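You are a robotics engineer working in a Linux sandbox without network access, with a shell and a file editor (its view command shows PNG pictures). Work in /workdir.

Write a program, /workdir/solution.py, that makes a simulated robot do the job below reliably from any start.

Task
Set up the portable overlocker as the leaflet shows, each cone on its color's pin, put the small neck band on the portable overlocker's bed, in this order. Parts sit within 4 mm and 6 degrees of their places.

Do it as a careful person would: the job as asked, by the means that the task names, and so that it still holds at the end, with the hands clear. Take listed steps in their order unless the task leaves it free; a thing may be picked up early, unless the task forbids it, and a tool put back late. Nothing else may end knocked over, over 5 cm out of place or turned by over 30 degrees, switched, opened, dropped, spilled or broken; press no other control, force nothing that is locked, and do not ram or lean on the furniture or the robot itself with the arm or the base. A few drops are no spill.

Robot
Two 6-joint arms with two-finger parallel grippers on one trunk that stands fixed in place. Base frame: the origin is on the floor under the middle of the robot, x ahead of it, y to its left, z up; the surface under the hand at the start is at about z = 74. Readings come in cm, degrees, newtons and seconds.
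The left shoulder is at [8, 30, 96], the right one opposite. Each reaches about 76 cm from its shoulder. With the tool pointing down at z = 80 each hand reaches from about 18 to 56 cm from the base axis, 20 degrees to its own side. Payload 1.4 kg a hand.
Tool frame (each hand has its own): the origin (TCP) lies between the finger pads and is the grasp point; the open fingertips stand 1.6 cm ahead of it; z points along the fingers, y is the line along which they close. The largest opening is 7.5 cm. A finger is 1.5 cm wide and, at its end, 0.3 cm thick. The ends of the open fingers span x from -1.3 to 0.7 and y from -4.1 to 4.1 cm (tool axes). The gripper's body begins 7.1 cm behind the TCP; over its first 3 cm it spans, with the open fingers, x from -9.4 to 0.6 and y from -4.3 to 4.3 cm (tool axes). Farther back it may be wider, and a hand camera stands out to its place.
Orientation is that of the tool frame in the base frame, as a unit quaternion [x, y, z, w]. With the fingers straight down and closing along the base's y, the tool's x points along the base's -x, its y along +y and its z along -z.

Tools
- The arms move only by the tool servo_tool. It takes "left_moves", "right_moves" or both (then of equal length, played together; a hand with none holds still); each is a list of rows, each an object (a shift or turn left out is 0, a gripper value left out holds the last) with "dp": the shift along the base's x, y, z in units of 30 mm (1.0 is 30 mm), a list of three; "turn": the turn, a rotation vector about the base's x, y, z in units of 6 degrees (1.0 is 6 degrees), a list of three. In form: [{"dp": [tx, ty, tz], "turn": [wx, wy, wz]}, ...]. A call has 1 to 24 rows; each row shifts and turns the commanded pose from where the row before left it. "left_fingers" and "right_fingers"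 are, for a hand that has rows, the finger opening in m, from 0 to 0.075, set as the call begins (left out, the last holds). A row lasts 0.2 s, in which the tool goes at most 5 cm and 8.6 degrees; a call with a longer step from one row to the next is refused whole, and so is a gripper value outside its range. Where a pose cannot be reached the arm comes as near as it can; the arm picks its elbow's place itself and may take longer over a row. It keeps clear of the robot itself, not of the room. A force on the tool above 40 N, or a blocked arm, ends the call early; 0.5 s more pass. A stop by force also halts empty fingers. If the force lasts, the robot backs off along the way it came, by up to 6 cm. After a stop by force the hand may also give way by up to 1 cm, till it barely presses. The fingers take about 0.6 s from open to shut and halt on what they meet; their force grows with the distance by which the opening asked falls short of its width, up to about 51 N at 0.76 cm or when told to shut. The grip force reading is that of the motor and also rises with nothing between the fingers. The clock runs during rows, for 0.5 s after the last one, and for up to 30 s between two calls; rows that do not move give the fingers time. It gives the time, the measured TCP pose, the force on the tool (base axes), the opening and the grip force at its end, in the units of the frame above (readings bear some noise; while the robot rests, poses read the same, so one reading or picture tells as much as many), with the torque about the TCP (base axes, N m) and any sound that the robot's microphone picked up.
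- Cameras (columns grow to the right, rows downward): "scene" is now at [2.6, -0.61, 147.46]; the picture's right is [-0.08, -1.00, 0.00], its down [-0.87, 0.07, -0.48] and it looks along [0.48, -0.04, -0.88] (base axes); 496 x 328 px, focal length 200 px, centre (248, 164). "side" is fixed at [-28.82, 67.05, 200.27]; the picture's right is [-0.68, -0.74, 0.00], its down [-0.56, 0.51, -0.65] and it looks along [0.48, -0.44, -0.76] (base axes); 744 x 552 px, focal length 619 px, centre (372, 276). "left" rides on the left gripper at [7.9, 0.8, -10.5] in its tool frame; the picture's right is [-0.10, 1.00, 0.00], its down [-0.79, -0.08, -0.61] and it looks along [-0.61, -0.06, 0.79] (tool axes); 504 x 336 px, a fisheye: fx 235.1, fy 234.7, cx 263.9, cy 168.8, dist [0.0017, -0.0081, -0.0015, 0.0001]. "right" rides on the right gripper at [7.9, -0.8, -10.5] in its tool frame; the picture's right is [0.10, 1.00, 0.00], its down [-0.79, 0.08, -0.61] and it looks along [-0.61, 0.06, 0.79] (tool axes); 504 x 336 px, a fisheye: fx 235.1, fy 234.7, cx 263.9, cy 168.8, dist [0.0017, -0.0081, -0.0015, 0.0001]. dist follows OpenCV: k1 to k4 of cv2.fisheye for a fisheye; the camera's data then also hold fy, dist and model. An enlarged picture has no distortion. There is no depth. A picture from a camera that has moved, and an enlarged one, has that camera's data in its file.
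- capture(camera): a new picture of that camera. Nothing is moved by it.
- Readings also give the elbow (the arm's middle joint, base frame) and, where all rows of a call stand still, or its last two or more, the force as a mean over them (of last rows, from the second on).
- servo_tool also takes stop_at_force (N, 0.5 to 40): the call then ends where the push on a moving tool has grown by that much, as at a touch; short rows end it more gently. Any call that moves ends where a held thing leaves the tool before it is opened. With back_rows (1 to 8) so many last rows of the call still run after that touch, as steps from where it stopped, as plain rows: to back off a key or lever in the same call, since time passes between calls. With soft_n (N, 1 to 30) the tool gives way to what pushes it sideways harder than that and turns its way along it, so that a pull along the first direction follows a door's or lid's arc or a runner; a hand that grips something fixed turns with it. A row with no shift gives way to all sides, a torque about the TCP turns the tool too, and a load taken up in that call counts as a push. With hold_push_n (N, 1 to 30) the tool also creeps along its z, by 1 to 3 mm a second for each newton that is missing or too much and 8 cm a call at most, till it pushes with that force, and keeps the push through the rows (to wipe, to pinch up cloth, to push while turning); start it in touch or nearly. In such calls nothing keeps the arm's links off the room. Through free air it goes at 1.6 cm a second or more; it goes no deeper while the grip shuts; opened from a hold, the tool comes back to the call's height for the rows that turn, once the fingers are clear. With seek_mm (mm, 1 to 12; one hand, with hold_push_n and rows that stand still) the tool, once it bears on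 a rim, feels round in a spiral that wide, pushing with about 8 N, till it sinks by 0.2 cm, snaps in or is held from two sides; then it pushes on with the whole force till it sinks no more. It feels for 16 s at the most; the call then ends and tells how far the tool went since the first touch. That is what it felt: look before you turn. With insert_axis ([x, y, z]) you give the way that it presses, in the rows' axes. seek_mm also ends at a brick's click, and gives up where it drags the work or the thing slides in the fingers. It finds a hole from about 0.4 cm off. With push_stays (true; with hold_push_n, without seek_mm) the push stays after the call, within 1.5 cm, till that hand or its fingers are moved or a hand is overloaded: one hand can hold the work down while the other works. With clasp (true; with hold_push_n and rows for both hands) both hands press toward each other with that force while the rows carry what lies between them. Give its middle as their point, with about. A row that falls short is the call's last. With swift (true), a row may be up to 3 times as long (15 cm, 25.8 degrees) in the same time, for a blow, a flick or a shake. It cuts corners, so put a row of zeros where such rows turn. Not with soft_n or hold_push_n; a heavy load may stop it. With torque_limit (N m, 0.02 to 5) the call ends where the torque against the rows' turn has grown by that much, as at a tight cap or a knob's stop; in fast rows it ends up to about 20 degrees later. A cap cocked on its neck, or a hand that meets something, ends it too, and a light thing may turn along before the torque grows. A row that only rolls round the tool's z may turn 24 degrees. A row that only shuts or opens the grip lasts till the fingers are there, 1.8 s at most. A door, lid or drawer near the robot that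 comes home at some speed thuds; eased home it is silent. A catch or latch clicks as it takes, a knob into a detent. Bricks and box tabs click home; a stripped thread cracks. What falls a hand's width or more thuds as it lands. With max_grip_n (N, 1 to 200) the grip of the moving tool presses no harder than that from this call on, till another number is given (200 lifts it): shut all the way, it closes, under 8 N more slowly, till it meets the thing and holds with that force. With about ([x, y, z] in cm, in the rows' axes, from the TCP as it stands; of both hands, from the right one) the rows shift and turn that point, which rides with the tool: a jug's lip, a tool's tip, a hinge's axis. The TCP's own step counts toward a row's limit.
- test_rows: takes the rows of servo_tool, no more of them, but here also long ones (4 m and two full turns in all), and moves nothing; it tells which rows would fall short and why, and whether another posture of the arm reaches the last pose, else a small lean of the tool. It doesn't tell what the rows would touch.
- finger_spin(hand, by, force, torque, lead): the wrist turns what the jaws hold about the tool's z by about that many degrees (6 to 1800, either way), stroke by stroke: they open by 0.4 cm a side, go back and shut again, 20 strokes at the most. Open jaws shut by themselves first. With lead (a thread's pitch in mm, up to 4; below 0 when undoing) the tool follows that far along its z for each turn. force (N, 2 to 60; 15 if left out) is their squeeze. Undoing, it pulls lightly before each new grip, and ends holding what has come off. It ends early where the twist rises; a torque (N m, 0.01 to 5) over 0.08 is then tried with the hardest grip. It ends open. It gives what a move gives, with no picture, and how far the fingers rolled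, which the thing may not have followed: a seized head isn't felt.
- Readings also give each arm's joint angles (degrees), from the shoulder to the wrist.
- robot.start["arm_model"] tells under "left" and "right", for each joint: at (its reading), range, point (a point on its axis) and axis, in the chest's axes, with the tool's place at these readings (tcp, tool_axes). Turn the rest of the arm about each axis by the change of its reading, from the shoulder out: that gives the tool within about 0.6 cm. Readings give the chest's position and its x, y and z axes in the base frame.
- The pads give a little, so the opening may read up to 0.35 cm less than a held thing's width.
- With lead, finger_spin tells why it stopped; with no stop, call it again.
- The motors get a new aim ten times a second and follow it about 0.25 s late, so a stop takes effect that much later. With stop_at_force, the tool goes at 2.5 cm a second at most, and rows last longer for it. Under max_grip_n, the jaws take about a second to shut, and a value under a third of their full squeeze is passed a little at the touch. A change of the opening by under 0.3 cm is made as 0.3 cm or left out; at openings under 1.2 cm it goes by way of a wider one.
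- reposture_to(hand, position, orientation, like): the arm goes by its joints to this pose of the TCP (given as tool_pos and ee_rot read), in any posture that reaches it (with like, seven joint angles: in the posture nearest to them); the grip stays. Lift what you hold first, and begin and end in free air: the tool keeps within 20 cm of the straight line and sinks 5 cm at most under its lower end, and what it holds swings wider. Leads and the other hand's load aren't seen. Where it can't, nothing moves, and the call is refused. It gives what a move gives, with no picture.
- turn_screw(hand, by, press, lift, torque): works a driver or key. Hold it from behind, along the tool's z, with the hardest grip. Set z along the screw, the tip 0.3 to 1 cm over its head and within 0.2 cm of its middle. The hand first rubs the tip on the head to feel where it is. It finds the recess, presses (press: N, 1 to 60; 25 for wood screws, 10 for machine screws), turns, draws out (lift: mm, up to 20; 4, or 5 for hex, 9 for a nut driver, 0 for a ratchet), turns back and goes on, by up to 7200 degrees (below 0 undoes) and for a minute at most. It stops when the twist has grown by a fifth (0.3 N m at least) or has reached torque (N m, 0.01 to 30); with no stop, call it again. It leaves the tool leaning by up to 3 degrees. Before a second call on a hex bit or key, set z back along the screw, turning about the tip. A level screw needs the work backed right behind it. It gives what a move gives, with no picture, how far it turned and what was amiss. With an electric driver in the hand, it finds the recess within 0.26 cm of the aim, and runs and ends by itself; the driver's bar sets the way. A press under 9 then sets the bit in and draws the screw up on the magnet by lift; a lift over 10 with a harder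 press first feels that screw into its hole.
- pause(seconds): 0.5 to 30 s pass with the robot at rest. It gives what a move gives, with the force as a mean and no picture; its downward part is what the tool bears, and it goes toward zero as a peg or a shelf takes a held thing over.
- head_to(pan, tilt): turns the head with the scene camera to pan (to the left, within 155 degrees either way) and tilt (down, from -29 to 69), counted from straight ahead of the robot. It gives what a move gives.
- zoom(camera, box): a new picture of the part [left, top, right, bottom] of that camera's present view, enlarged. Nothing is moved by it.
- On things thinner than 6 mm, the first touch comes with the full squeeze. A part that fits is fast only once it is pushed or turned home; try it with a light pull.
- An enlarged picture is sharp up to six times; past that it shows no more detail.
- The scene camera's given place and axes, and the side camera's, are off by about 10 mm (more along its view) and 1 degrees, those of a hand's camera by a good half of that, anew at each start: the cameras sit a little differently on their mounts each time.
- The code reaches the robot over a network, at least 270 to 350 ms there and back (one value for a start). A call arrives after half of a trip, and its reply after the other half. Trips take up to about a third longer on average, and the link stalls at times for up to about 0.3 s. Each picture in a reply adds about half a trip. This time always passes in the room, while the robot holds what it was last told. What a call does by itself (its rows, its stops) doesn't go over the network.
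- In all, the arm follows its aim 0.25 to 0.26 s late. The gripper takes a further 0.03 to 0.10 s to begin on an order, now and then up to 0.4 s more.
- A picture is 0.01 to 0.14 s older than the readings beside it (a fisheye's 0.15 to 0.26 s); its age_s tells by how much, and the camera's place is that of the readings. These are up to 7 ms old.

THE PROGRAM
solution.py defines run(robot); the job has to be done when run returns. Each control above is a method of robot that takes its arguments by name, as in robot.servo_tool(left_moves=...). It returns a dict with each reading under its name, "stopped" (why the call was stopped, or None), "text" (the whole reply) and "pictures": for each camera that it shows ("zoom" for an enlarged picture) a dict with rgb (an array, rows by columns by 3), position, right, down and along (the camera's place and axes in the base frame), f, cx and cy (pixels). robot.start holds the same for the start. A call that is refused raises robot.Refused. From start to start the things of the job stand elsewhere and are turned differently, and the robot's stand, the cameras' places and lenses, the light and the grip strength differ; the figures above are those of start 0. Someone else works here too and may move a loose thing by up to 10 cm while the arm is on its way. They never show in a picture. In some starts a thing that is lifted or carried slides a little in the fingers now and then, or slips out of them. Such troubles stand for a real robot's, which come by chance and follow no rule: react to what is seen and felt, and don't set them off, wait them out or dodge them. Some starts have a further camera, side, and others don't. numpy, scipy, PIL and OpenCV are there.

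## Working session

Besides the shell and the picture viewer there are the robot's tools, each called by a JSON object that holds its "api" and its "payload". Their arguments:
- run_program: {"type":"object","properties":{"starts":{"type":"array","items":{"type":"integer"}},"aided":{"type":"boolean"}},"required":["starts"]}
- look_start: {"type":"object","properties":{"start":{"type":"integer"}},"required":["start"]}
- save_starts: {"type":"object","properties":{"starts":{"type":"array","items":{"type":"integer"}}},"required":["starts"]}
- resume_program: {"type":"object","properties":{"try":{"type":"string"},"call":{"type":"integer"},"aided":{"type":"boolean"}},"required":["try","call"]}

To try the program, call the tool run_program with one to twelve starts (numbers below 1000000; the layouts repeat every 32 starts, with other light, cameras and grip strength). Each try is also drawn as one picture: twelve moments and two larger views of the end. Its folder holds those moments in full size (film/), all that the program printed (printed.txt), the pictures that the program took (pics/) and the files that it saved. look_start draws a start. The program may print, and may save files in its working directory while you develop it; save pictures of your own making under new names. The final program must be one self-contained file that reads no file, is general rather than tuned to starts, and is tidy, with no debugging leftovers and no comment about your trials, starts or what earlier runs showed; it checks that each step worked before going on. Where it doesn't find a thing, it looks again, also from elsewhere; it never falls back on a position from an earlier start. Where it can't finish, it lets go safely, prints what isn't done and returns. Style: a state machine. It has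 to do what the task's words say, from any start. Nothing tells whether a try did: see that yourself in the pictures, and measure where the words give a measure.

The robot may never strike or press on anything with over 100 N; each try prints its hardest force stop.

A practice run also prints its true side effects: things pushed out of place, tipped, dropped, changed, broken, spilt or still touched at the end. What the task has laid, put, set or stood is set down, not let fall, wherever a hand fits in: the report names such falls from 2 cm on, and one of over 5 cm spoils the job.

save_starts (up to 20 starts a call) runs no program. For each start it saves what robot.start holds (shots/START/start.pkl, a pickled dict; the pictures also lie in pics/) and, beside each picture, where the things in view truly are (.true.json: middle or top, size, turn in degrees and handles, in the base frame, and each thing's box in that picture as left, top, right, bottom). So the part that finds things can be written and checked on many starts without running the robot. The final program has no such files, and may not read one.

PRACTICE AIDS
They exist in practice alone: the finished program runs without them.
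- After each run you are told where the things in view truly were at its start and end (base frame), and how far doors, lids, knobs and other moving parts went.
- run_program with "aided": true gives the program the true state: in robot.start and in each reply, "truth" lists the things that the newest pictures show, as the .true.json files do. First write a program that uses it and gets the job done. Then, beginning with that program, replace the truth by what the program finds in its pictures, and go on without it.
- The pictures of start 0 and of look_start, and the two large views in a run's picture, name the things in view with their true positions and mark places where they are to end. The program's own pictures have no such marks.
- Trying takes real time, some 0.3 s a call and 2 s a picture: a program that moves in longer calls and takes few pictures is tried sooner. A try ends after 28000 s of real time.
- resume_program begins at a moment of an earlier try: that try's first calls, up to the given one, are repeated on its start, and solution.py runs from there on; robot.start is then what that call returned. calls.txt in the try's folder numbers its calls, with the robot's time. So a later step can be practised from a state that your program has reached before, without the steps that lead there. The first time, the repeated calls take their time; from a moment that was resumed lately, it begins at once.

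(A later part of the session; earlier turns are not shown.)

```bash
cd /workdir && cat dev/lg; cat dev/sm; ls runs/047_start110 runs/047_start112 | head -60; cat runs/047_start110/log.txt | cut -c1-220 | tail -80
```

```text
#!/bin/bash
# usage: lg RUN [grep -v patterns...]
f=$(ls -d /workdir/runs/$1*/ | head -1)log.txt; shift
a=(); for p in "$@"; do a+=(-e "$p"); done
grep -v -e STOPPED -e '== [AGC]' -e '== SEAT' "${a[@]}" $f | sed 's/true tilt/T/; s/cone holder/holder/; s/  */ /g; s/\[ /[/g' | cut -c1-135
#!/bin/bash
# summary of runs: sm 030
for d in /workdir/runs/$1*/; do echo "## $(basename $d) $(tail -2 $d/printed.txt | tr '\n' ' ' | cut -c1-150)"; grep -E "SETBACK|left the tool|REFUSED|SOUND| via |yield" $d/log.txt | sed 's/  */ /g; s/; the commanded.*//; s/|[0-9]*|[0-9]*\]/]/' | cut -c1-130 | head -${2:-12}; done
runs/047_start110:
calls.txt
film
film.png
fits.pkl
log.txt
o0016_survey.jpg
o0021_cal.jpg
o0023_cal.jpg
o0027_cal.jpg
o0029_cal.jpg
o0031_cal.jpg
o0033_cal.jpg
o0037_cal.jpg
o0041_cal.jpg
o0043_cal.jpg
o0045_cal.jpg
o0047_cal.jpg
o0049_cal.jpg
o0053_extension0.jpg
o0056_extension0.jpg
o0060_extension0.jpg
o0082_survey.jpg
o0089_under.jpg
o0097_survey.jpg
o0102_extension0.jpg
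o0106_extension0.jpg
o0113_extension0.jpg
pics
printed.txt
snap117.pkl
snap50.pkl
snap63.pkl
snap82.pkl
snap97.pkl
solution.py

runs/047_start112:
calls.txt
film
film.png
fits.pkl
log.txt
o0016_survey.jpg
o0021_cal.jpg
o0023_cal.jpg
o0025_cal.jpg
o0027_cal.jpg
o0031_cal.jpg
o0033_cal.jpg
o0037_cal.jpg
o0039_cal.jpg
o0041_cal.jpg
o0043_cal.jpg
o0045_cal.jpg
o0049_cal.jpg
o0053_extension0.jpg
o0057_extension0.jpg
o0061_extension0.jpg
o0083_survey.jpg
[16|22|48] survey M [36.21  7.02 74.  ] -1.6 lost [] heaps 3
[16|22|48] == CALIBRATE bed extension
[21|48|54] mount right q0.98 [-0.29  0.34 -0.73  0.39  0.03 -0.11] [219.4  220.77 210.  ]
[21|48|54] learn right q0.80 n339 [-2.18 -1.56  0.15 -1.01 -2.02 -0.04]
[23|53|57] mount right q0.96 [-0.3   0.35 -0.76  0.39  0.12  0.01] [217.4 218.3 206. ]
[23|53|57] learn right q0.86 n414 [-0.06 -0.1  -0.11 -0.31  0.61  0.11]
[27|60|60] mount right q0.97 [-0.29  0.35 -0.74  0.37  0.02 -0.02] [209.82 211.37 201.  ]
[27|60|60] learn right q0.76 n345 [-0.15  0.21  0.02 -0.35 -0.02  0.15]
[29|64|62] learn right q0.78 n297 [-0.09  0.07  0.07  0.07  0.01  0.11]
[31|68|65] learn right q0.76 n326 [-0.04  0.08 -0.01 -0.07 -0.18  0.01]
[33|73|67] learn right q0.85 n407 [ 0.09  0.01 -0.    0.08  0.06 -0.06]
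[37|82|70] mount left q0.98 [ 0.34 -0.04 -0.46 -0.48  0.33 -0.06] [205.96 202.96 191.  ]
[37|82|71] learn left q0.92 n394 [-1.22 -0.68 -0.07  0.85  2.34 -1.39]
[41|90|74] mount left q0.85 [ 0.34  0.02 -0.35 -0.24  0.11  0.07] [271.12 265.36 245.  ]
[41|90|74] learn left q0.95 n424 [-0.26 -0.3  -0.18 -0.28  0.32 -0.19]
[43|96|77] mount left q1.00 [ 0.33 -0.06 -0.43 -0.51  0.29 -0.13] [222.72 219.2  205.  ]
[43|96|77] learn left q0.91 n379 [-0.17  0.01 -0.13  0.19 -0.13  0.02]
[45|100|79] learn left q0.89 n381 [-0.   -0.03  0.04 -0.22  0.14 -0.09]
[47|103|80] learn left q0.91 n415 [-0.05  0.02 -0.01 -0.01  0.05 -0.13]
[49|107|82] learn left q0.89 n357 [-0.04 -0.01 -0.03 -0.01 -0.06 -0.  ]
[50|111|85] == PLAN bed extension 2.4 right w5.5 [ 43.44 -32.87  74.57] 0.2(t20 h5) 2.2(t20 h88) final  
[50|111|85] == APPROACH bed extension
[53|118|88] learn right q0.62 n144 [-0.29 -0.17 -0.03 -0.26 -0.08  0.02]
[53|118|88] refit bed extension q0.94 at [  8.45 -39.64   0.78] t0.4 y4.9 d0.23/0.4 err [ 0.23 -0.14  0.03] true tilt 0 yaw -83.0
[53|118|88] == GRASP bed extension
[56|123|90] refit bed extension q0.88 at [  8.42 -39.62   0.79] t0.2 y4.9 d0.04/0.3 err [ 0.21 -0.11  0.04] true tilt 0 yaw -83.0
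[58|128|91] grip 5.45 of 5.5
[60|129|93] refit bed extension q0.80 at [  8.18 -39.5    3.6 ] t0.3 y5.1 d0.07/0.2 err [ 0.2  -0.09  0.15] true tilt 0 yaw -83.0
[60|129|93] == CARRY bed extension
[62|147|110] STOPPED stopped in row 14 (right hand): the force on the tool passed its limit at 47 N (the readings are from after th
[62|147|110] MISS joints [ 46.38  -1.1  121.9   43.37 -15.69 -38.7 ] path [[-2, 26, 102, 33, -4, -6], [2, 19, 99, 40, -3, -3], [8, 8, 93, 52, -1, 2], [15, -4, 87, 65, 1, 7], [28, -5, 85, 69, -1, 2], [43, -6, 83, 73, -5, 
[62|147|110] !! SETBACK the right arm did not arrive
[62|147|110] == RECOVER bed extension
[63|149|111] == PLAN bed extension 2.7 right w5.5 [22.77 -9.18 83.17] None 2.7(t20 h89) final  
[63|149|111] == CARRY bed extension
[64|150|113] STOPPED stopped in row 3 (right hand): the force on the tool passed its limit at 52 N (the readings are from after the
[64|150|113] MISS joints [ 46.32  -0.44 122.33  43.85 -16.6  -38.78] path [[46, -1, 122, 44, -16, -39], [47, 1, 124, 41, -15, -39], [47, 3, 127, 36, -15, -39]] | stops so far: 2, the hardest at 52 N stopped in row 3 (rig
[64|150|113] !! SETBACK the right arm did not arrive
[64|150|113] == RECOVER bed extension
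[65|152|114] == PUT_AWAY bed extension
[72|186|151] lower F3 from [ 0.   -0.14  1.99] h 0.11 [-0.02 -0.13] [-0.  1.  5.]
[74|190|152] == RECOVER bed extension
[82|196|168] survey M [36.21  7.02 74.  ] -1.6 lost [] heaps 3
[82|196|168] == EXAMINE bed extension
[87|222|180] learn right q0.00 n14 
[89|230|189] learn right q0.00 n12 
[89|230|189] holes False facing -0.93
[89|230|189] examined [ 25.5  -55.53  77.61] t1 -> [ 25.5  -55.62  77.59] t1 z [-0.02  0.01  1.  ] err [ 0.06 -0.02 -0.01] true tilt 0 yaw -29.0
[97|235|195] survey M [36.21  7.02 74.  ] -1.6 lost [] heaps 3
[97|235|197] == PLAN bed extension 3.0 right w5.5 [ 25.57 -55.66  73.94] 0.3(t10 h-113) 2.2(t10 h88) final  
[97|235|197] == APPROACH bed extension
[102|251|201] learn right q0.00 n0 
[102|251|201] refit bed extension q0.98 at [ -9.1  -63.62   0.04] t0.6 y59.4 d0.71/0.6 err [-0.13 -0.71  0.09] true tilt 0 yaw -29.0
[102|251|201] == GRASP bed extension
[106|256|204] learn right q0.00 n0 
[106|256|204] refit bed extension q0.94 at [ -9.22 -63.7    0.13] t0.7 y59.0 d0.17/0.5 err [-0.24 -0.76  0.18] true tilt 0 yaw -29.0
[109|262|206] grip 5.47 of 5.5
[113|265|208] learn right q0.00 n0 
[113|265|208] refit bed extension q0.79 at [ -9.2  -63.51   3.07] t1.5 y59.3 d0.08/0.8 err [-0.06 -0.74  0.21] true tilt 0 yaw -29.0
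[113|265|208] == CARRY bed extension
[116|293|238] STOPPED stopped in row 17 (right hand): the force on the tool passed its limit at 42 N (the readings are from after th
[116|293|238] MISS joints [ 51.39   4.92 115.35  51.09  -6.49 -36.  ] path [[-51, 20, 111, 44, 8, 69], [-51, 20, 111, 45, 8, 69], [-44, -5, 107, 65, 9, 65], [-42, -12, 105, 69, 10, 71], [-38, -11, 105, 69, 10, 67], [-23,
[116|293|238] !! SETBACK the right arm did not arrive
[116|293|238] == RECOVER bed extension
[117|295|239] == PLAN bed extension 2.7 right w5.5 [22.66 -9.77 83.14] None 2.7(t10 h84) final  
[117|295|239] == CARRY bed extension
[118|297|241] STOPPED stopped in row 3 (right hand): the force on the tool passed its limit at 50 N (the readings are from after the
[118|297|241] MISS joints [ 51.91   5.18 115.95  50.68  -6.26 -35.77] path [[51, 5, 115, 51, -7, -36], [51, 5, 115, 51, -7, -36], [52, 7, 116, 49, -7, -36], [52, 7, 117, 48, -7, -36], [52, 9, 120, 44, -7, -36]] | stops s
[118|297|241] !! SETBACK the right arm did not arrive
[118|297|241] == RECOVER bed extension
[119|299|241] == PUT_AWAY bed extension
[119|299|241] !! SETBACK no place to put the bed extension down
[119|299|241] == RECOVER bed extension
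[120|300|242] == PUT_AWAY bed extension
[120|300|242] !! SETBACK no place to put the bed extension down
[120|300|242] == RECOVER bed extension
[121|302|243] == PUT_AWAY bed extension
[121|302|243] !! SETBACK no place to put the bed extension down
[121|302|243] == RECOVER bed extension
[122|304|244] == GIVE_UP bed extension
```

View /workdir/runs/047_start112/film.png

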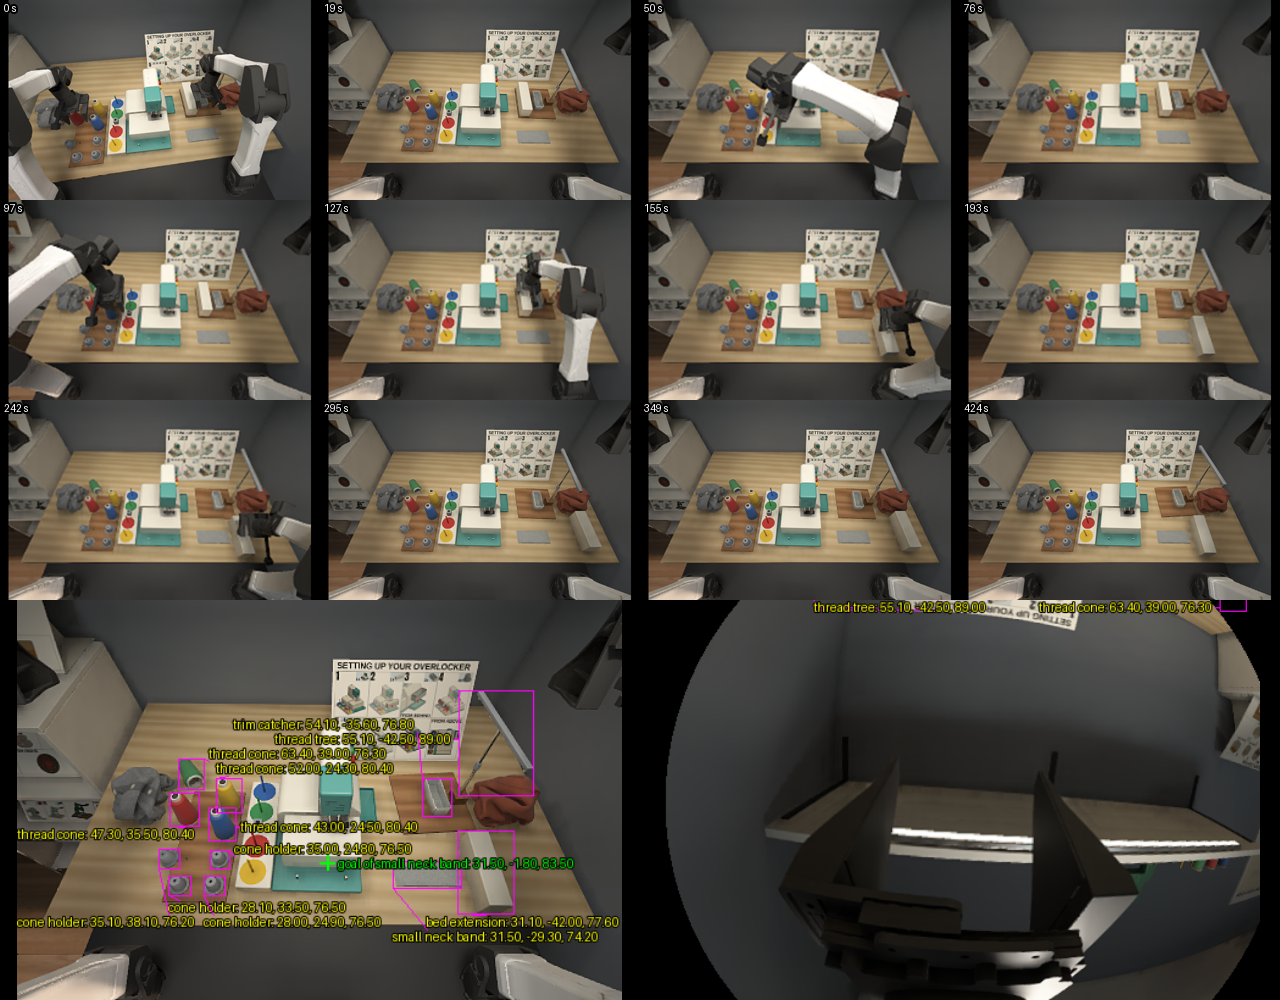

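```bash
cd /workdir && grep -E "MISS|== PLAN|SOUND" runs/047_start110/log.txt | cut -c1-1100; echo; grep -E "MISS|== PLAN|SOUND|SETBACK" runs/047_start112/log.txt | cut -c1-900; cat src/e_arm.py
```

```text
[50|111|85] == PLAN bed extension 2.4 right w5.5 [ 43.44 -32.87  74.57] 0.2(t20 h5) 2.2(t20 h88) final  
[62|147|110] MISS joints [ 46.38  -1.1  121.9   43.37 -15.69 -38.7 ] path [[-2, 26, 102, 33, -4, -6], [2, 19, 99, 40, -3, -3], [8, 8, 93, 52, -1, 2], [15, -4, 87, 65, 1, 7], [28, -5, 85, 69, -1, 2], [43, -6, 83, 73, -5, -5], [47, -1, 119, 47, -15, -39], [47, 0, 120, 46, -15, -39], [47, 1, 123, 41, -15, -39], [47, 3, 126, 36, -15, -39]] | stops so far: 1, the hardest at 47 N stopped in row 14 (right hand): the force on the tool passed its limit at 47 N (the readings are from after the stop); the commanded pose is now the measured one
[63|149|111] == PLAN bed extension 2.7 right w5.5 [22.77 -9.18 83.17] None 2.7(t20 h89) final  
[64|150|113] MISS joints [ 46.32  -0.44 122.33  43.85 -16.6  -38.78] path [[46, -1, 122, 44, -16, -39], [47, 1, 124, 41, -15, -39], [47, 3, 127, 36, -15, -39]] | stops so far: 2, the hardest at 52 N stopped in row 3 (right hand): the force on the tool passed its limit at 52 N (the readings are from after the stop); the commanded pose is now the measured one
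[97|235|197] == PLAN bed extension 3.0 right w5.5 [ 25.57 -55.66  73.94] 0.3(t10 h-113) 2.2(t10 h88) final  
[116|293|238] MISS joints [ 51.39   4.92 115.35  51.09  -6.49 -36.  ] path [[-51, 20, 111, 44, 8, 69], [-51, 20, 111, 45, 8, 69], [-44, -5, 107, 65, 9, 65], [-42, -12, 105, 69, 10, 71], [-38, -11, 105, 69, 10, 67], [-23, -14, 114, 65, 8, 64], [3, -11, 123, 58, 6, 61], [8, -8, 121, 61, 4, 45], [29, -5, 115, 73, -1, 36], [49, -8, 119, 59, 6, 24], [49, -5, 117, 58, 3, 10], [50, -2, 115, 58, 0, -3], [52, 5, 110, 57, -7, -36], [52, 6, 113, 53, -7, -36], [52, 7, 117, 48, -7, -36], [52, 9, 120, 44, -7, -36]] | stops so far: 3, the hardest at 52 N stopped in row 17 (right hand): the force on the tool passed its limit at 42 N (the readings are from after the stop); the commanded pose is now the measured one
[117|295|239] == PLAN bed extension 2.7 right w5.5 [22.66 -9.77 83.14] None 2.7(t10 h84) final  
[118|297|241] MISS joints [ 51.91   5.18 115.95  50.68  -6.26 -35.77] path [[51, 5, 115, 51, -7, -36], [51, 5, 115, 51, -7, -36], [52, 7, 116, 49, -7, -36], [52, 7, 117, 48, -7, -36], [52, 9, 120, 44, -7, -36]] | stops so far: 4, the hardest at 52 N stopped in row 3 (right hand): the force on the tool passed its limit at 50 N (the readings are from after the stop); the commanded pose is now the measured one

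[50|112|84] == PLAN bed extension 2.4 right w5.5 [ 54.7  -25.24  74.54] 0.2(t20 h-2) 2.2(t20 h89) final  
[63|141|100] MISS joints [ 48.97  14.31 104.46  44.05 -13.45 -39.24] path [[4, 39, 81, 40, 2, 5], [13, 24, 85, 54, 6, 14], [31, 0, 91, 75, 5, -9], [35, -2, 91, 76, 0, -32], [35, -3, 91, 76, -1, -37], [36, -3, 91, 76, -1, -37], [36, -2, 91, 75, -2, -40], [45, 9, 97, 57, -10, -42], [47, 12, 99, 52, -12, -40], [49, 15, 100, 47, -13, -39], [49, 16, 102, 45, -13, -39], [49, 17, 105, 41, -13, -39], [49, 18, 108, 37, -13, -39]] |stops so far: 1, the hardest at 51 N stopped in row 14 (right hand): the force on the tool passed its limit at 51 N (the readings are from after the stop); the commanded pose is now the measured one
[63|141|100] !! SETBACK the right arm did not arrive
[64|143|101] == PLAN bed extension 2.9 right w5.5 [30.64 -0.93 83.12] None 2.9(t20 h89) final  
[65|145|102] MISS joints [ 49.    14.49 105.36  43.75 -13.73 -39.18] path [[49, 14, 104, 44, -13, -39], [49, 18, 108, 37, -13, -39]] |stops so far: 2, the hardest at 52 N stopped in row 3 (right hand): the force on the tool passed its limit at 52 N (the readings are from after the stop); the commanded pose is now the measured one
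[65|145|102] !! SETBACK the right arm did not arrive
[102|227|178] == PLAN bed extension 2.9 right w5.5 [ 32.04 -40.54  74.37] 0.2(t30 h-4) 2.2(t30 h89) final  
[113|256|192] MISS joints [ 45.17  10.9  114.48  24.94 -23.42 -40.67] path [[-30, -8, 146, 14, -14, -27], [-16, -9, 136, 29, -16, -39], [-10, -9, 132, 35, -17, -44], [-4, -9, 127, 42, -18, -50], [27, -12, 108, 63, -21, -49], [27, -11, 108, 62, -21, -48], [28, -10, 108, 61, -21, -48], [29, -9, 108, 60, -21, -48], [33, -4, 108, 54, -20, -46], [46, 10, 109, 39, -20, -41], [46, 10, 110, 37, -20, -41], [46, 12, 113, 33, -20, -41], [46, 13, 116, 28, -20, -41]] |stops so far: 2, the hardest at 52 N
[113|256|192] !! SETBACK the right arm did not arrive
[114|258|193] == PLAN bed extension 3.1 right w5.5 [32.62  2.79 82.48] None 3.1(t28 h90) final  
[115|259|194] MISS joints [ 45.09  10.15 114.27  23.5  -24.48 -40.19] path [[45, 11, 115, 25, -24, -41], [46, 13, 116, 28, -20, -41]] |stops so far: 3, the hardest at 52 N stopped in row 2 (right hand): the force on the tool passed its limit at 45 N (the readings are from after the stop); the commanded pose is now the measured one
[115|259|194] !! SETBACK the right arm did not arrive
[155|349|257] == PLAN bed extension 3.3 right w5.5 [ 35.18 -52.77  74.59] 0.2(t10 h-16) 2.2(t10 h89) final  
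[166|384|275] MISS joints [ 52.4   22.13  93.07  55.71  -5.64 -37.32] path [[-40, 27, 102, 43, -5, -41], [-40, 25, 100, 46, -5, -41], [-39, 0, 103, 66, -6, -62], [-19, -6, 103, 75, 1, -73], [-19, -6, 103, 75, 1, -73], [7, -6, 104, 69, -2, -70], [32, -6, 105, 64, -5, -67], [52, 23, 89, 59, -7, -37], [52, 23, 90, 57, -7, -37], [52, 24, 94, 53, -7, -37], [52, 26, 97, 49, -7, -37]] |stops so far: 4, the hardest at 52 N stopped in row 16 (right hand): the force on the tool passed its limit at 49 N (the readings are from after the stop); the commanded pose is now the measured one
[166|384|275] !! SETBACK the right arm did not arrive


# --------------------------------------------------------------------------- the arms' build

# Joints: azimuth, shoulder, elbow, wrist pitch, wrist yaw, roll.
JOINT_LOW = np.array([-125, -85, 14, -88, -84, -118.0])
JOINT_HIGH = np.array([125, 112, 170, 88, 84, 118.0])
UPPER_ARM, FOREARM, FOREARM_OFFSET, WRIST_LINK = 26.4, 24.5, 6.0, 7.43
WRIST_TO_TCP, HAND_WEIGHT_AT = np.array([4.4, 0, 16.6]), np.array([1.5, 0, 6])
POINTING_DOWN = np.diag([-1.0, 1, -1])
MAX_OPENING, FINGER_TIP = 7.5, 1.6


def about(axis, angles):
    """Rotation matrices about a coordinate axis (0, 1 or 2), one for each angle."""
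    angles = np.radians(np.asarray(angles, float))
    a, b = (axis + 1) % 3, (axis + 2) % 3
    result = np.zeros(angles.shape + (3, 3))
    result[..., axis, axis] = 1
    result[..., a, a] = result[..., b, b] = np.cos(angles)
    result[..., b, a], result[..., a, b] = np.sin(angles), -np.sin(angles)
    return result


def aimed(yaw, tilt):
    """The tool's axes when its fingers lean from straight down by tilt, toward the heading yaw."""
    return about(2, yaw) @ about(1, -tilt) @ POINTING_DOWN


def arm_base(side):
    return np.array([6.0, 30.0 * side, 96.0])


class Posture:
    """Where the links of an arm are, for each row of joint angles."""

    def __init__(self, side, joints):
        self.side, self.joints = side, np.atleast_2d(joints)
        azimuth, shoulder, elbow, pitch, yaw, roll = self.joints.T
        plane = about(2, azimuth)
        self.outward, self.hinge = plane[:, :, 0], plane[:, :, 1]
        self.shoulder = arm_base(side) + 2 * self.outward
        self.elbow = self.shoulder + UPPER_ARM * self.leaning(shoulder)
        self.forearm = self.elbow + FOREARM_OFFSET * self.leaning(shoulder + elbow - 90)
        self.pitch = self.forearm + FOREARM * self.leaning(shoulder + elbow)
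        self.wrist = self.pitch + WRIST_LINK * self.leaning(shoulder + elbow + pitch)
        pitched = plane @ about(1, shoulder + elbow + pitch - 180) @ POINTING_DOWN
        self.yaw_axis = pitched[:, :, 0]
        self.R = pitched @ about(0, yaw) @ about(2, roll)
        self.p = self.wrist + self.R @ WRIST_TO_TCP

    def leaning(self, angles):
        return np.sin(np.radians(angles))[:, None] * self.outward + np.cos(np.radians(angles))[:, None] * Z

    def turning(self, axes, centres):
        """The tool's twist per degree about these axes."""
        axes = np.broadcast_to(axes, self.p.shape)
        return np.c_[np.radians(np.cross(axes, self.p - centres)), axes]

    def error_modes(self):
        """Twists by which the true tool may differ from its reading, each at its usual size."""
        base, zero = arm_base(self.side), np.zeros_like(self.p)
        azimuth = np.radians(self.joints[:, :1])
        swivel, nod = self.turning(Z, base), self.turning(self.hinge, self.pitch)
        overhang = ((self.p - self.pitch) * self.outward).sum(1, keepdims=True) / 15
        sideways = (np.cross(self.R @ HAND_WEIGHT_AT, -Z) * self.yaw_axis).sum(1, keepdims=True) / 3
        lean, wag = self.turning(self.hinge, self.shoulder), self.turning(self.yaw_axis, self.wrist)
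        modes = [0.15 * lean * np.sin(np.radians(self.joints[:, 1:2])), 0.12 * wag * sideways,
                 0.3 * swivel, 0.15 * swivel * np.sin(azimuth), 0.15 * swivel * np.cos(azimuth),
                 0.35 * lean, 0.4 * self.turning(self.hinge, self.elbow), 2.1 * nod, 0.35 * nod * overhang,
                 1.4 * wag, 2.3 * self.turning(self.R[:, :, 2], self.wrist),
                 0.15 * np.c_[zero, self.hinge * self.joints[:, 1:2] / 45]]
        for k, axis in enumerate(np.eye(3)):
            modes += [0.25 * np.c_[self.R[:, :, k], zero], 0.35 * np.c_[zero, self.R[:, :, k]],
                      0.9 * np.c_[zero + axis, zero], 0.5 * self.turning(axis, base), 0.35 * np.c_[zero, zero + axis]]
        modes += [size * np.tile(row, (len(zero), 1)) for size, row in zip(LOCAL_ERROR, np.eye(6))]
        return np.stack(modes, -1)

    def link_balls(self):
        """Centres of the balls that stand for the links; LINK_RADII has their sizes."""
        motor = -4.5 * self.yaw_axis
        return np.stack([a + share * (b - a) for a, b, shares in (
            (self.shoulder, self.elbow, (0.3, 0.53, 0.76, 1)), (self.forearm, self.pitch, (0, 0.2, 0.4, 0.6, 0.8, 1)),
            (self.pitch, self.wrist, (0.5, 1)), (self.pitch + motor, self.wrist + motor, (0.5, 1))) for share in shares], 1)


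LINK_RADII = np.array([4.5, 4.5, 5.5, 6, 6, 4.5, 4, 4, 4, 5, 5, 4.2, 3.8, 3.8])
USUAL_SAG = (1.7, 1.8)  # the first two modes, by which the arm gives way to its weight
LOCAL_ERROR = np.array([0.1, 0.1, 0.1, 0.16, 0.16, 0.16])  # the last six modes, which hold only near one posture


def joints_for(side, p, R):
    """Joint angles for each tool pose, and by how many degrees they keep within their ranges."""
    p, R = np.reshape(p, (-1, 3)), np.reshape(R, (-1, 3, 3))
    wrist = p - R @ WRIST_TO_TCP - arm_base(side)
    azimuth, radius = np.degrees(np.arctan2(wrist[:, 1], wrist[:, 0])), np.hypot(wrist[:, 0], wrist[:, 1])
    local = about(2, -azimuth) @ R
    lean = (np.degrees(np.arctan2(local[:, 0, 2], local[:, 2, 2])) + 60) % 360 - 60
    rest = POINTING_DOWN @ about(1, 180 - lean) @ local
    yaw = np.degrees(np.arctan2(-rest[:, 1, 2], rest[:, 2, 2]))
    roll = np.degrees(np.arctan2(-rest[:, 0, 1], rest[:, 0, 0]))
    out, up = radius - 2 - WRIST_LINK * np.sin(np.radians(lean)), wrist[:, 2] - WRIST_LINK * np.cos(np.radians(lean))
    lower = np.hypot(FOREARM, FOREARM_OFFSET)
    cosine = (out ** 2 + up ** 2 - UPPER_ARM ** 2 - lower ** 2) / (2 * UPPER_ARM * lower)
    bend = np.arccos(np.clip(cosine, -1, 1))
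    shoulder = np.degrees(np.arctan2(out, up) - np.arctan2(lower * np.sin(bend), UPPER_ARM + lower * np.cos(bend)))
    elbow = np.degrees(bend + np.arctan2(FOREARM_OFFSET, FOREARM))
    joints = np.c_[azimuth, shoulder, elbow, lean - shoulder - elbow, yaw, roll]
    room = np.minimum(joints - JOINT_LOW, JOINT_HIGH - joints)
    room[:, 2] = np.minimum(room[:, 2], 400 * (1 - cosine) - 6)
    return joints, np.minimum(room.min(1), 2 * (radius - 10))


def finger_section(z):
    """A finger's thickness and the x of its slanted edge, at this z of the tool frame."""
    levels = [-7, -5.8, -4.5, -1.3, FINGER_TIP]
    return np.interp(z, levels, [2.8, 2.7, 2.15, 0.81, 0.29]), np.interp(z, levels, [-8.8, -8.4, -6.3, -3.1, -0.45])


@lru_cache(maxsize=None)
def hand_balls(side, opening):
    """Rows of x, y, z and radius of the balls that stand for the gripper and its camera."""
    balls = []
    for z in (1.43, 0.9, 0.2, -0.6, -1.5, -2.5, -3.6, -4.8, -6.2):
        thickness, edge = finger_section(z)
        radius = thickness / 2
        count = int(np.ceil((0.6 - edge - thickness) / max(0.55, 0.9 * thickness))) + 1
        balls += [(x, sign * (opening / 2 + radius), z, radius)
                  for x in np.linspace(edge + radius, 0.6 - radius, count) for sign in (1, -1)]
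    balls += [(finger_section(z)[1] + 0.3, sign * (opening / 2 + 0.3), z, 0.3)
              for z in np.arange(-7, -0.5, 0.7) for sign in (1, -1)]
    balls += [(x, y, -8.5, 1.7) for x in (-8, -5.6, -3.2, -0.8) for y in (-3, -1, 1, 3)]
    balls += [(x, y, -7.7, 0.8) for x in (-8.8, 0) for y in (-3.7, -1.9, 0, 1.9, 3.7)]
    balls += [(-4.4, 0, -11.6, 3.6), (-4.4, 0, -14.2, 3.6), (-8.2, 0, -11.3, 2.4), (8.5, 0.8 * side, -11.3, 2.3)]
    balls += [(x, 0.09 * x * side, -9.5 - 0.2 * x, 1.0) for x in (0.5, 2, 3.5, 5)]
    return np.array(balls)


@lru_cache(maxsize=None)
def hand_shapes(opening):
    """The gripper, as it hides things from a camera."""
    hulls = [[(x, y, z) for x in (-9.4, 0.6) for y in (-4.5, 4.5) for z in (-6.3, -10)],
             [(x, y, z) for x in (-9.5, -1.2) for y in (-3.2, 3.2) for z in (-9, -17)]]
    for sign in (1, -1):
        for levels in ((FINGER_TIP, -1.3), (-1.3, -4.5), (-4.5, -5.8), (-5.8, -8.5)):
            hulls.append([(x, sign * (opening / 2 + y), z) for z in levels for thickness, edge in [finger_section(z)]
                          for x in (edge, 0.6) for y in (0, thickness)])
    return [Hull(corners, 0.15) for corners in hulls]


def finger_edges(opening):
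    """The fingers' outline as their own camera sees it."""
    shapes = []
    for sign in (1, -1):
        def line(corners, outward, weight=1.0):
            return Wire([(x, sign * (opening / 2 + y), z) for x, y, z in corners], outward, 'dark', weight)
        shapes += [line([(0.6, 0.3, 1.45), (0.6, 0.81, -1.3), (0.6, 2.15, -4.5)], sign * Y),
                   line([(-0.76, 0, 1.2), (-1.88, 0.02, 0), (-3.3, 0.12, -1.5), (-4.63, 0.2, -3)], -sign * Y),
                   line([(0.6, 0.1, FINGER_TIP), (0.6, 0.2, FINGER_TIP)], Z, 4.0)]
    return shapes
```

```bash
cd /workdir && cat src/k_skills.py; sed -n '283,322p' src/j_bench.py; cat src/f_parts.py
```

```text
# --------------------------------------------------------------------------- the skills

RETRY_SHIFTS = 0.14 * np.array([0 * X, 0 * X, -X, Y, X, -Y, -2.2 * X, 2.2 * X])
Witness = Enum('Witness', 'HEAD HAND')  # who looks on from a second side: the scene camera or the other hand's


class Hands(Bench):
    """What the arms can do with the parts."""

    def find_close(self, part, arm, doubt, search):
        if self.refit(part, [self.hand_look(arm)], doubt, search) < (0.26 if part.kind.soft else 0.42):
            if not part.arm:
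                self.doubt_place(part)
            raise Setback('the %s is not where it was' % part.name)

    def approach(self, part, arm, grasp, site):
        """Brings the open hand before the part and finds the part from there; tells if it lies as planned."""
        arm.fingers(grasp.opening, max_grip_n=200)
        self.go(arm, site.tool.shifted(site.way))
        before, tilt = part.pose, 7 if part.kind.round else 1.5
        self.find_close(part, arm, spread(0.3, 2) if part.seen_close else spread((0.6, 0.6, 0.4), (tilt, tilt, 3)), True)
        as_planned = norm(part.middle - before(part.kind.middle)) < 1.2 and norm(before.twist_to(part.pose)[3:]) < 7
        as_planned, part.seen_close = as_planned or part.seen_close, True
        return as_planned

    def close_in(self, part, arm, hold, way, tight=False):
        """Brings the open hand by sight to its hold, a pose in the part's frame."""
        arm.exit = arm.tool
        if not arm.settle((part.pose @ hold).shifted(0.38 * way)):
            raise Setback('the hand did not get to the %s' % part.name)
        self.find_close(part, arm, spread(0.2, 1.5), False)
        tool = part.pose @ hold
        if part.kind.soft:
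            tool = tool.shifted(0.6 * Z)
        elif tight:
            tool = self.straddle(arm, tool)
        if not arm.settle(tool):
            raise Setback('the hand met something at the %s' % part.name)

    @staticmethod
    def straddle(arm, tool):
        """Gets the fingers round a part that only just fits: one goes down first and pushes it under the gap."""
        tip = Pose((0, MAX_OPENING / 2, FINGER_TIP))
        for aside, height, roll in ((0.6, 2.4, 11), (0.6, 0.5, 11), (-0.3, 0.5, 11), (-0.6, 0.5, 0)):
            if arm.glide((tool @ tip @ Pose(aside * Y, spin(roll * X)) @ tip.inv()).shifted(height * Z), 0.6, stop_at_force=GUARD)['stopped']:
                raise Setback('the %s hand met something' % arm.name)
        return tool @ Pose(-0.6 * Y)

    def grip(self, part, arm, grasp, hold):
        """Shuts the fingers on the part, which is then this arm's load; cloth is gathered along the table."""
        if part.kind.soft:
            arm.creep(2.5, 3)
            arm.send([STILL] * 5, 0, hold_push_n=3, insert_axis=[0, 0, -1], max_grip_n=part.kind.squeeze)
            part.pose = (arm.tool @ hold.inv()).shifted(0.5 * Z)
        else:
            arm.fingers(0, max_grip_n=part.kind.squeeze)
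        if not grasp.holds(arm.opening):
            arm.fingers(grasp.opening)
            raise Setback('the grasp missed the %s' % part.name)
        centring = (hold.inv()(part.kind.middle) - arm.tool.local(part.middle))[1] * Y
        part.arm, part.grasp, part.grip, part.handled = arm, grasp, (arm.tool.inv() @ part.pose).shifted(centring), True
        part.ride()

    def release(self, part):
        part.arm.fingers(part.grasp.opening)
        part.arm = part.grasp = part.grip = None
        part.examined = False

    def lift(self, part, height):
        arm = part.arm
        stopped = arm.glide(arm.tool.shifted(height * Z), 0.8)['stopped']
        part.ride()
        if stopped:
            self.release(part)
            raise Setback('the %s did not come up' % part.name)
        arm.exit = None

    def let_go(self, part, arm, way):
        """Opens the hand, if it still holds the part, and draws it back."""
        if part.arm:
            self.release(part)
        arm.exit = arm.tool.shifted(way)
        self.withdraw(arm)

    def withdraw(self, arm):
        """Takes the hand out of close quarters, if it is in any."""
        target, arm.exit = arm.exit, None
        stopped = target and arm.glide(target, 1.2)['stopped']
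        if self.load(arm):
            self.load(arm).ride()
        if stopped:
            raise Setback('the %s hand met something as it drew back' % arm.name)

    def see_held(self, part, search=False, from_head=False):
        """Finds with the hand's own camera, and the scene camera if asked, how the part lies in it; cloth is only felt."""
        arm = part.arm
        if arm.opening < SHUT or part.kind.soft and not part.grasp.holds(arm.opening):
            raise Setback('the %s has slipped out' % part.name)
        pictures = [self.hand_look(arm)]
        if part.kind.soft:
            return
        if from_head:
            pictures.append(self.head_look(part.middle))
        doubt = turned(spread((0.25, 0.08, 0.25), (1.5, 3, 1.5)), arm.tool.R)
        if self.refit(part, pictures, doubt, search, widen=True) < 0.38:
            raise Setback('the %s is not in the hand as it was' % part.name)

    def watcher(self, part, point):
        """A way to find the held part's foot near the point from two sides, with the other hand's camera."""
        arm, postures, places = self.rig.other(part.arm), [], []
        for _ in range(2):
            joints = self.viewpoint(arm, point + np.outer([0.3, 1.2, 2.2], Z), (14, 34), other_sides(point, places), part)
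            if joints is not None:
                p, R = arm.true_poses(Posture(arm.side, joints))
                postures.append(joints)
                places.append(Pose(p[0], R[0])(arm.mount.p))
        if not postures:
            return lambda: self.see_held(part)

        def watch():
            pictures = []
            for joints in sorted(postures, key=lambda posture: travel(posture, arm.joints)):
                if travel(joints, arm.joints) > 1.5:
                    self.travel_to(arm, joints)
                picture = self.hand_look(arm)
                pictures += [picture, arm.close_up(picture, point + 1.5 * Z, 60)]
            pictures += [self.head_look(point + 8 * Z), self.head_look(part.mark)]
            if self.refit(part, pictures, spread((0.45, 0.45, 0.2), 2.5)) < 0.3:
                raise Setback('the %s is not in the hand as it was' % part.name)

        return watch

    @staticmethod
    def tool_for(part, goal, near):
        """The tool pose, close to near in its turn, that puts the held part at the goal."""
        now = near.R @ part.grip.R
        if part.kind.round:
            R = spin_onto(now[:, 2], goal.R[:, 2]) @ now
        else:
            R = max(goal.R @ part.kind.symmetries, key=lambda option: np.trace(option.T @ now))
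        return Pose(goal.p, R) @ part.grip.inv()

    def line_up(self, part, goal):
        """Takes the held part to the goal in short steps; as long as the joints keep sliding, they steer it finely."""
        arm, height = part.arm, part.pose.p[2] - goal.p[2]
        for left in np.linspace(height, 0, int(np.clip(height / 0.28, 1, 4)) + 1)[1:]:
            miss = (part.pose.p - goal.p) * (X + Y)
            target = goal.shifted(left * Z + unit(miss) * min(0.4 * norm(miss), 0.08))
            tool = self.tool_for(part, target, arm.tool)
            if norm(arm.tool.twist_to(tool)[3:]) > 15:
                raise Setback('the %s has turned in the hand' % part.name)
            stopped = arm.glide(tool, stop_at_force=GUARD)['stopped']
            part.ride()
            if stopped or norm(part.pose.p - target.p) > 1.5:
                raise Setback('the %s did not get over its place' % part.name)

    def lower(self, part, goal, push, least):
        """Lowers the held part till it rests or is at the least height over the goal; tells its height."""
        arm = part.arm
        arm.exit = arm.exit or arm.tool
        arm.creep(part.pose.p[2] - goal.p[2] - least, push)
        part.ride()
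        return part.pose.p[2] - goal.p[2]

    def put_down(self, part, goal):
        """Lowers the held part onto a level top."""
        self.line_up(part, goal.shifted(2 * Z))
        if self.lower(part, goal, 3, -2.5) > 1.7:
            raise Setback('the %s meets something on its way down' % part.name)

    def insert(self, part, step, goal):
        """Lines the held part up over its guide and lowers it to its seat; where it meets the rim, it tries again."""
        arm, mouth = part.arm, goal.shifted(step.mouth * Z)
        if step.witness is Witness.HAND:
            look = self.watcher(part, mouth.p)
        else:
            look = partial(self.see_held, part, from_head=step.witness is Witness.HEAD)
        sight_line = upright(0 * Z, heading(part.pose.p - arm.tool(arm.mount.p)))
        for attempt, shift in enumerate(sight_line(RETRY_SHIFTS)):
            if attempt or step.witness:
                look()
            for _ in range(3):
                self.line_up(part, mouth.shifted(shift + 1.2 * Z))
                look()
                if norm((part.pose.p - mouth.p - shift)[:2]) < 0.4 and (goal.inv() @ part.pose).tilt < 2.5:
                    break
            self.line_up(part, mouth.shifted(shift + 0.3 * Z))
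            height = self.lower(part, goal, 3, step.mouth - 2)
            for push in (6, 11):
                if step.drop + 0.3 < height < step.mouth - 0.9:
                    height = self.lower(part, goal, push, -0.6)
            if height < max(step.drop + 0.42, min(step.mouth - 1.5, 1.8)):
                return
            self.lift(part, step.drop + step.rise - height)
        raise Setback('the %s does not go in' % part.name)

    def drop_in(self, part, goal):
        """Opens the hand over the seat; a part that stays up on its guide is gripped again before it can topple."""
        arm, grasp = part.arm, part.grasp
        self.release(part)
        part.pose = Pose((part.pose.p + goal.p) / 2, part.pose.R)
        quality = self.refit(part, [self.hand_look(arm), self.head_look(part.middle)], spread((0.3, 0.3, 0.7), (3, 3, 1)))
        if quality > 0.5 and part.pose.p[2] > goal.p[2] + 0.8:
            self.grip(part, arm, grasp, part.pose.inv() @ arm.tool)
            raise Setback('the %s has not dropped into its seat' % part.name)

    def tip_in(self, part, goal):
        """Lets a part that leans on its end down along the opening finger, and draws it against that end of its seat."""
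        arm = part.arm
        self.release(part)
        part.pose = goal
        arm.glide(arm.tool.shifted(1.5 * unit((arm.tool.p - goal.p) * (X + Y))), 0.3)

    def check_seat(self, part, arm, goal):
        """Whether the part is seen to sit at the goal; in doubt it is looked at again from elsewhere."""
        picture, seen = self.hand_look(arm), False
        for width in (1, 2, 4):
            if picture:
                doubt = width ** 2 * spread((0.25, 0.25, 0.4), 2)
                seen = self.refit(part, [picture, self.head_look(part.mark)], doubt) > 0.52
            if seen and part.sits_at(goal):
                return True
            picture = width < 4 and self.look_at(part.pose(part.kind.skin[:12]), (20, 36), without=part)
        if not seen:
            part.lose()
        return False

    def check_cloth(self, part, arm):
        """Whether the cloth lies on the bed, where it makes a patch of its size that is darker than the white top."""
        self.park(arm)
        x, y = np.meshgrid(np.arange(-15.5, -4.4, 0.25), np.arange(-26, -7.9, 0.25))
        points = self.machine.pose(np.dstack([x, y, 0 * x + BED_TOP + 0.2]))
        picture = self.head_look(points.mean((0, 1)))
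        shade = Picture.sample(picture.value, picture.project(points))
        area = (shade < 0.86 * np.percentile(shade, 90)).sum() * 0.25 ** 2
        if area < 0.68 * np.prod(np.ptp(part.kind.skin, axis=0)[:2]):
            part.lose()
        return part.pose is not None
        def fitted(pose):
            pose = fit_pose(kind.body.at(pose), pictures, spread(1.2, 6), others, pose(kind.middle)).pose
            fits = (fit_pose(kind.body.at(pose), [picture], spread(0.4, 1), others, pose(kind.middle)) for picture in pictures)
            return np.mean([fit.quality for fit in fits]), pose

        pose = max(map(fitted, guesses), key=lambda result: result[0])[1]
        quality, part.pose = max((fitted(kind.rolled(pose, angle)) for angle in range(0, 360, 90)), key=lambda result: result[0])
        if quality < 0.4:
            self.doubt_place(part)
            raise Setback('the %s cannot be made out' % part.name)
        if kind.holed:
            self.find_underside(part)
        part.ambiguous, part.examined, part.score = False, True, 0.0

    def find_underside(self, part):
        """Looks at the top or the underside of a holed part, and turns its pose over if that is the other one."""
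        axis, spot = part.pose.R[:, 2], part.middle
        picture = self.look_at(part.pose(part.kind.skin[:12]), (24, 38), lambda joints, eyes: -8 * abs(unit(eyes - spot) @ axis), part)
        picture = picture or self.head_look(spot)
        facing = part.kind.rolled(part.pose, 180 * ((picture.pose.p - spot) @ axis > 0))
        part.pose = facing if shows_holes(picture, facing) else part.kind.rolled(facing, 180)

    def calibrate(self, arm):
        """Finds the camera's mount and colour cast, then the arm's errors, from a few views of the machine."""
        marks = self.machine.pose([(x, 0, PLATE_TOP + 1) for x in (-12.2, -5.2, 5.2)] + [(-7, y, BED_TOP + 1) for y in (-10, -22)])

        def novelty(joints, eyes):
            modes = Posture(arm.side, joints).error_modes()
            return -1.5 * np.log(np.einsum('nij,jk,nik->n', modes, arm.doubt, modes)) + 3 * ramp(eyes[:, 2], 112, 100)

        mounts, whites, good = [], [], 0
        arm.fingers(3.0)
        for view in range(11):
            joints = self.viewpoint(arm, marks, (30, 44 + 2 * view), novelty)
            if joints is None:
                continue
            self.travel_to(arm, joints)
            picture = arm.picture()
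            whites.append(picture.white)
            if len(mounts) < 3:


# --------------------------------------------------------------------------- how each thing is taken

SHUT = 0.12  # fingers closer than this hold nothing
BOX_FALLS = (90 * X, 180 * X, 90 * Y)  # on its side, on its top, on its end


class Grasp:
    """A tool pose in a part's frame; the fingers meet it at width and come with gap to spare on each side.

    Its cost counts always, its sway only when the part is seated with it. One that tips lets a leaning part down as it opens.
    """

    def __init__(self, spot, R, width, cost, gap=1.0, finger_point=(-0.1, 0, 1.1), sway=0.0, tips=False):
        self.pose = Pose(spot - R @ finger_point, R)
        self.width, self.cost, self.sway, self.tips = width, cost, sway, tips
        self.opening = min(width + 2 * gap, MAX_OPENING)

    def holds(self, opening):
        return max(self.width - 0.8, SHUT) < opening < self.width + 0.8

    def at(self, pose):
        """The same grasp as it truly came about."""
        other = copy(self)
        other.pose = pose
        return other


class Kind:
    """What all parts of one sort have in common.

    It is known by the shape that shows most of its colour; falls are the turns by which it may lie otherwise than upright.
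    A part with a stand cannot stand upright without it; one that is let go with its lean falls upright.
    A holed one has nothing but two holes in its underside to tell that from its top.
    """

    def __init__(self, shapes, turns, grasps, lift, squeeze, showy=0, falls=(), lean=None, stand=None, soft=False, holed=False):
        self.body, self.grasps, self.lift, self.squeeze = Body(shapes), grasps, lift, squeeze
        self.round, self.boxy, self.stand, self.soft, self.holed = turns > 2, falls is BOX_FALLS, stand, soft, holed
        self.symmetries = about(2, np.arange(turns) * 360 / turns)
        low, high = self.body.bounds()
        self.middle, self.skin = (low + high) / 2, skin_points(self.body)
        self.showy, self.colour = shapes[showy], shapes[showy].colour.replace('pale', 'white')
        self.mark = (self.showy.low + self.showy.high) / 2
        self.rests = [self.touching(turn) for turn in (0 * X, *falls)]
        self.leans = [self.touching(lean * X)] if lean else []

    def touching(self, turn):
        """The pose in which the part, so turned, touches the level zero."""
        R = spin(turn)
        return Pose(-min(self.skin @ R[2]) * Z, R)

    def settled(self, pose):
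        """How the part lies after it is let go on the table in this pose."""
        foot = min(pose(self.skin), key=lambda point: point[2])
        return Pose(foot, spin_onto(pose.R[:, 2], Z)) @ Pose(-foot) @ pose if 10 < pose.tilt < 60 else pose

    def unspun(self, covariance, pose):
        """The covariance of a pose without the turn that does not show on a round part."""
        flat = turned(np.diag([1, 1, 1, 1, 1, 0.01 if self.round else 1]), pose.R)
        return flat @ covariance @ flat

    def rolled(self, pose, angle):
        """The pose turned about the part's long middle line."""
        return pose @ Pose(self.middle, spin(angle * X)) @ Pose(-self.middle)

    def turnings(self, rest, step):
        """The distinct orientations of a rest, in steps about the vertical."""
        period = 360 if 1 < rest.tilt < 179 else step if self.round else 180
        return about(2, np.arange(0, period, step)) @ rest.R


def skin_points(body):
    """Points spread over the body's edges and sides."""
    eyes = 500 * np.array([X, Y, X + Y, X - Y, Z + 0.01 * X])
    points = np.vstack([s.outline(eye)[:, :3] for s in body.shapes if s.weight for eye in eyes])
    chosen, room = [], np.full(len(points), np.inf)
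    while room.max() > 1.1:
        chosen.append(points[room.argmax()])
        room = np.minimum(room, np.linalg.norm(points - chosen[-1], axis=1))
    return np.array(chosen)


def lean_cost(tilt, best):
    return ((tilt - best) / 60) ** 2


def fallen_box_grasps(x, width, height):
    """Across a box that lies on its side, and one that lies on its top."""
    side, top = (90, (x, 1.3 - width / 2, height / 2), height), (180, (0, 0, 2.3), width)
    return [Grasp(spot, spin(turn * X) @ aimed(yaw, tilt), span, 1.5 + lean_cost(tilt, 0) / 2, 0.9, (-0.2, 0, FINGER_TIP))
            for yaw, turn, spot, span in ((0, *side), (180, *side), (0, *top)) for tilt in range(-50, 51, 10)]


def holder_kind():
    grasps = [Grasp(1.75 * Z, aimed(0, tilt), 3.3, lean_cost(tilt, 15), 0.9) for tilt in range(-90, 91, 10)]
    grasps += [Grasp(0.15 * Z, aimed(0, tilt), 4.75, 2.0, 0.9) for tilt in range(130, 231, 20)]
    return Kind(holder_shapes(), 36, grasps, 3.0, 15, 1, falls=(110.6 * X, 180 * X), lean=38)


def cone_kind(colour):
    grasps = [Grasp(height * Z, aimed(0, tilt), width, lean_cost(tilt, 25) + cost, 0.9)
              for height, width, cost in ((7.6, 4.5, 0), (5.2, 4.95, 0.5)) for tilt in range(-80, 91, 10)]
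    grasps += [Grasp(height * Z, aimed(0, sign * tilt), width, 1.5 + tilt / 100, 0.9)
               for height, width in ((5.2, 4.95), (3.4, 5.3)) for tilt in range(100, 151, 10) for sign in (1, -1)]
    return Kind(cone_shapes(colour), 36, grasps, 3.0, 20, falls=(95.5 * X,))


def extension_kind():
    grasps = [Grasp((x, 0, 6.2), aimed(0, tilt), 5.5, lean_cost(tilt, 10) + abs(x) / 2, 0.9,
                    (0.6 if tilt >= 0 else -0.45, 0, FINGER_TIP))
              for x in (0, -2) for tilt in range(-40, 51, 10)]
    grasps += [Grasp((-6, 0, 3.65), aimed(0, tilt), 5.5, 1.5, 0.9) for tilt in range(60, 121, 15)]
    return Kind(extension_shapes(), 2, grasps + fallen_box_grasps(0, 5.5, 7.3), 3.0, 45, falls=BOX_FALLS, lean=25, holed=True)


def catcher_kind():
    grasps = [Grasp((x, y, 2.8), aimed(0, tilt), 0.25, lean_cost(tilt, 15) + abs(x) / 6, 0.7)
              for x in (0, -1.5, -3) for y in (-2.12, 2.12) for tilt in range(-40, 61, 10)]
    grasps += [Grasp((x, y, 2.9), aimed(90, tilt), 0.25, lean_cost(tilt, 15) + 0.8 + abs(y) / 2, 0.7)
               for x in (-5.37, 5.37) for y in (0, -0.5) for tilt in range(-40, 51, 5)]
    grasps += [Grasp((x, y, 2.9), aimed(90, tilt), 0.25, 1.5 + y, 2.4, tips=True)
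               for x in (-5.37, 5.37) for y in (0.4, 0.8) for tilt in range(19, 30, 2)]
    return Kind(catcher_shapes(), 2, grasps + fallen_box_grasps(-5.0, 4.5, 4.0), 3.0, 30, falls=BOX_FALLS, lean=30)


def tree_kind():
    grasps = [Grasp((x, 0, 27.9), aimed(0, tilt), 1.4, lean_cost(tilt, 30) + abs(x) / 3, 1.1, (-0.3, 0, 0.8), 4.0)
              for x in (0, -2.6) for tilt in range(-40, 81, 10)]
    grasps += [Grasp(height * Z, aimed(yaw, tilt), width, lean_cost(tilt, 70) + cost, 1.0, (-0.4, 0, depth))
               for height, width, depth, cost in ((15.0, 1.45, 0.3, 0), (11.0, 0.9, 0.7, 0.5))
               for yaw in range(0, 180, 10) for tilt in (55, 62, 69, 76, 83, 90)]
    return Kind(tree_shapes(), 2, grasps, 5.5, 45, 5, falls=(90 * X,), stand=block_shapes())


def band_kind():
    grasps = [Grasp(0.5 * Z, aimed(0, tilt), 0.6, lean_cost(tilt, 0), 3.4, (0.6 if tilt >= 0 else -0.45, 0, FINGER_TIP))
              for tilt in range(-30, 41, 10)]
    return Kind(band_shapes(), 2, grasps, 6.0, 45, soft=True)
```

```bash
cd /workdir && tail -5 runs/047_start110/calls.txt | cut -c1-250; tail -4 runs/047_start110/log.txt | cut -c1-300; sed -n '/^class BareTable/,/^def \|^class [A-Z][a-z]*:/p' src/h_survey.py | head -60
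```

```text
122 304.3 s pause
123 310.0 s servo_tool
124 311.6 s servo_tool
125 313.7 s servo_tool
126 318.3 s servo_tool
[121|302|243] == PUT_AWAY bed extension
[121|302|243] !! SETBACK no place to put the bed extension down
[121|302|243] == RECOVER bed extension
[122|304|244] == GIVE_UP bed extension
class BareTable:
    """Points of the table top, a centimetre apart, and how far each is from anything but bare table or a vacated area."""

    def __init__(self, picture, table, open_area, vacated):
        red, green, _ = cv2.split(cv2.GaussianBlur(picture.image, (0, 0), 2) + 1)
        wood = (picture.colour('wood', 2) > 0.5) & open_area
        bare = wood & (green / red > np.median((green / red)[wood & over_table(picture, table)]) - 0.055) | vacated
        x, y = np.meshgrid(np.arange(*table[0]), np.arange(*table[1]))
        self.points = np.dstack([x, y, 0 * x + TABLE_TOP])
        free = np.pad(Picture.sample(bare.astype(np.uint8), picture.project(self.points)), 1)
        self.room = cv2.distanceTransform(free, cv2.DIST_L2, 3)[1:-1, 1:-1]

    def spots(self, outline, margin, near):
        """A few points, apart from each other and handy from near, round which the outline has this margin."""
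        corners = cv2.convexHull(np.round(outline[:, :2] + 20).astype(np.int32))
        points = self.points[cv2.erode(self.room, cv2.fillConvexPoly(np.zeros((41, 41), np.uint8), corners, 1)) > margin]
        chosen = []
        while len(points) and len(chosen) < 4:
            chosen.append(points[np.argmin(np.linalg.norm(points - near, axis=1) + 3 * np.abs(points[:, 0] - 35))])
            points = points[np.linalg.norm(points - chosen[-1], axis=1) > 7]
        return chosen
```

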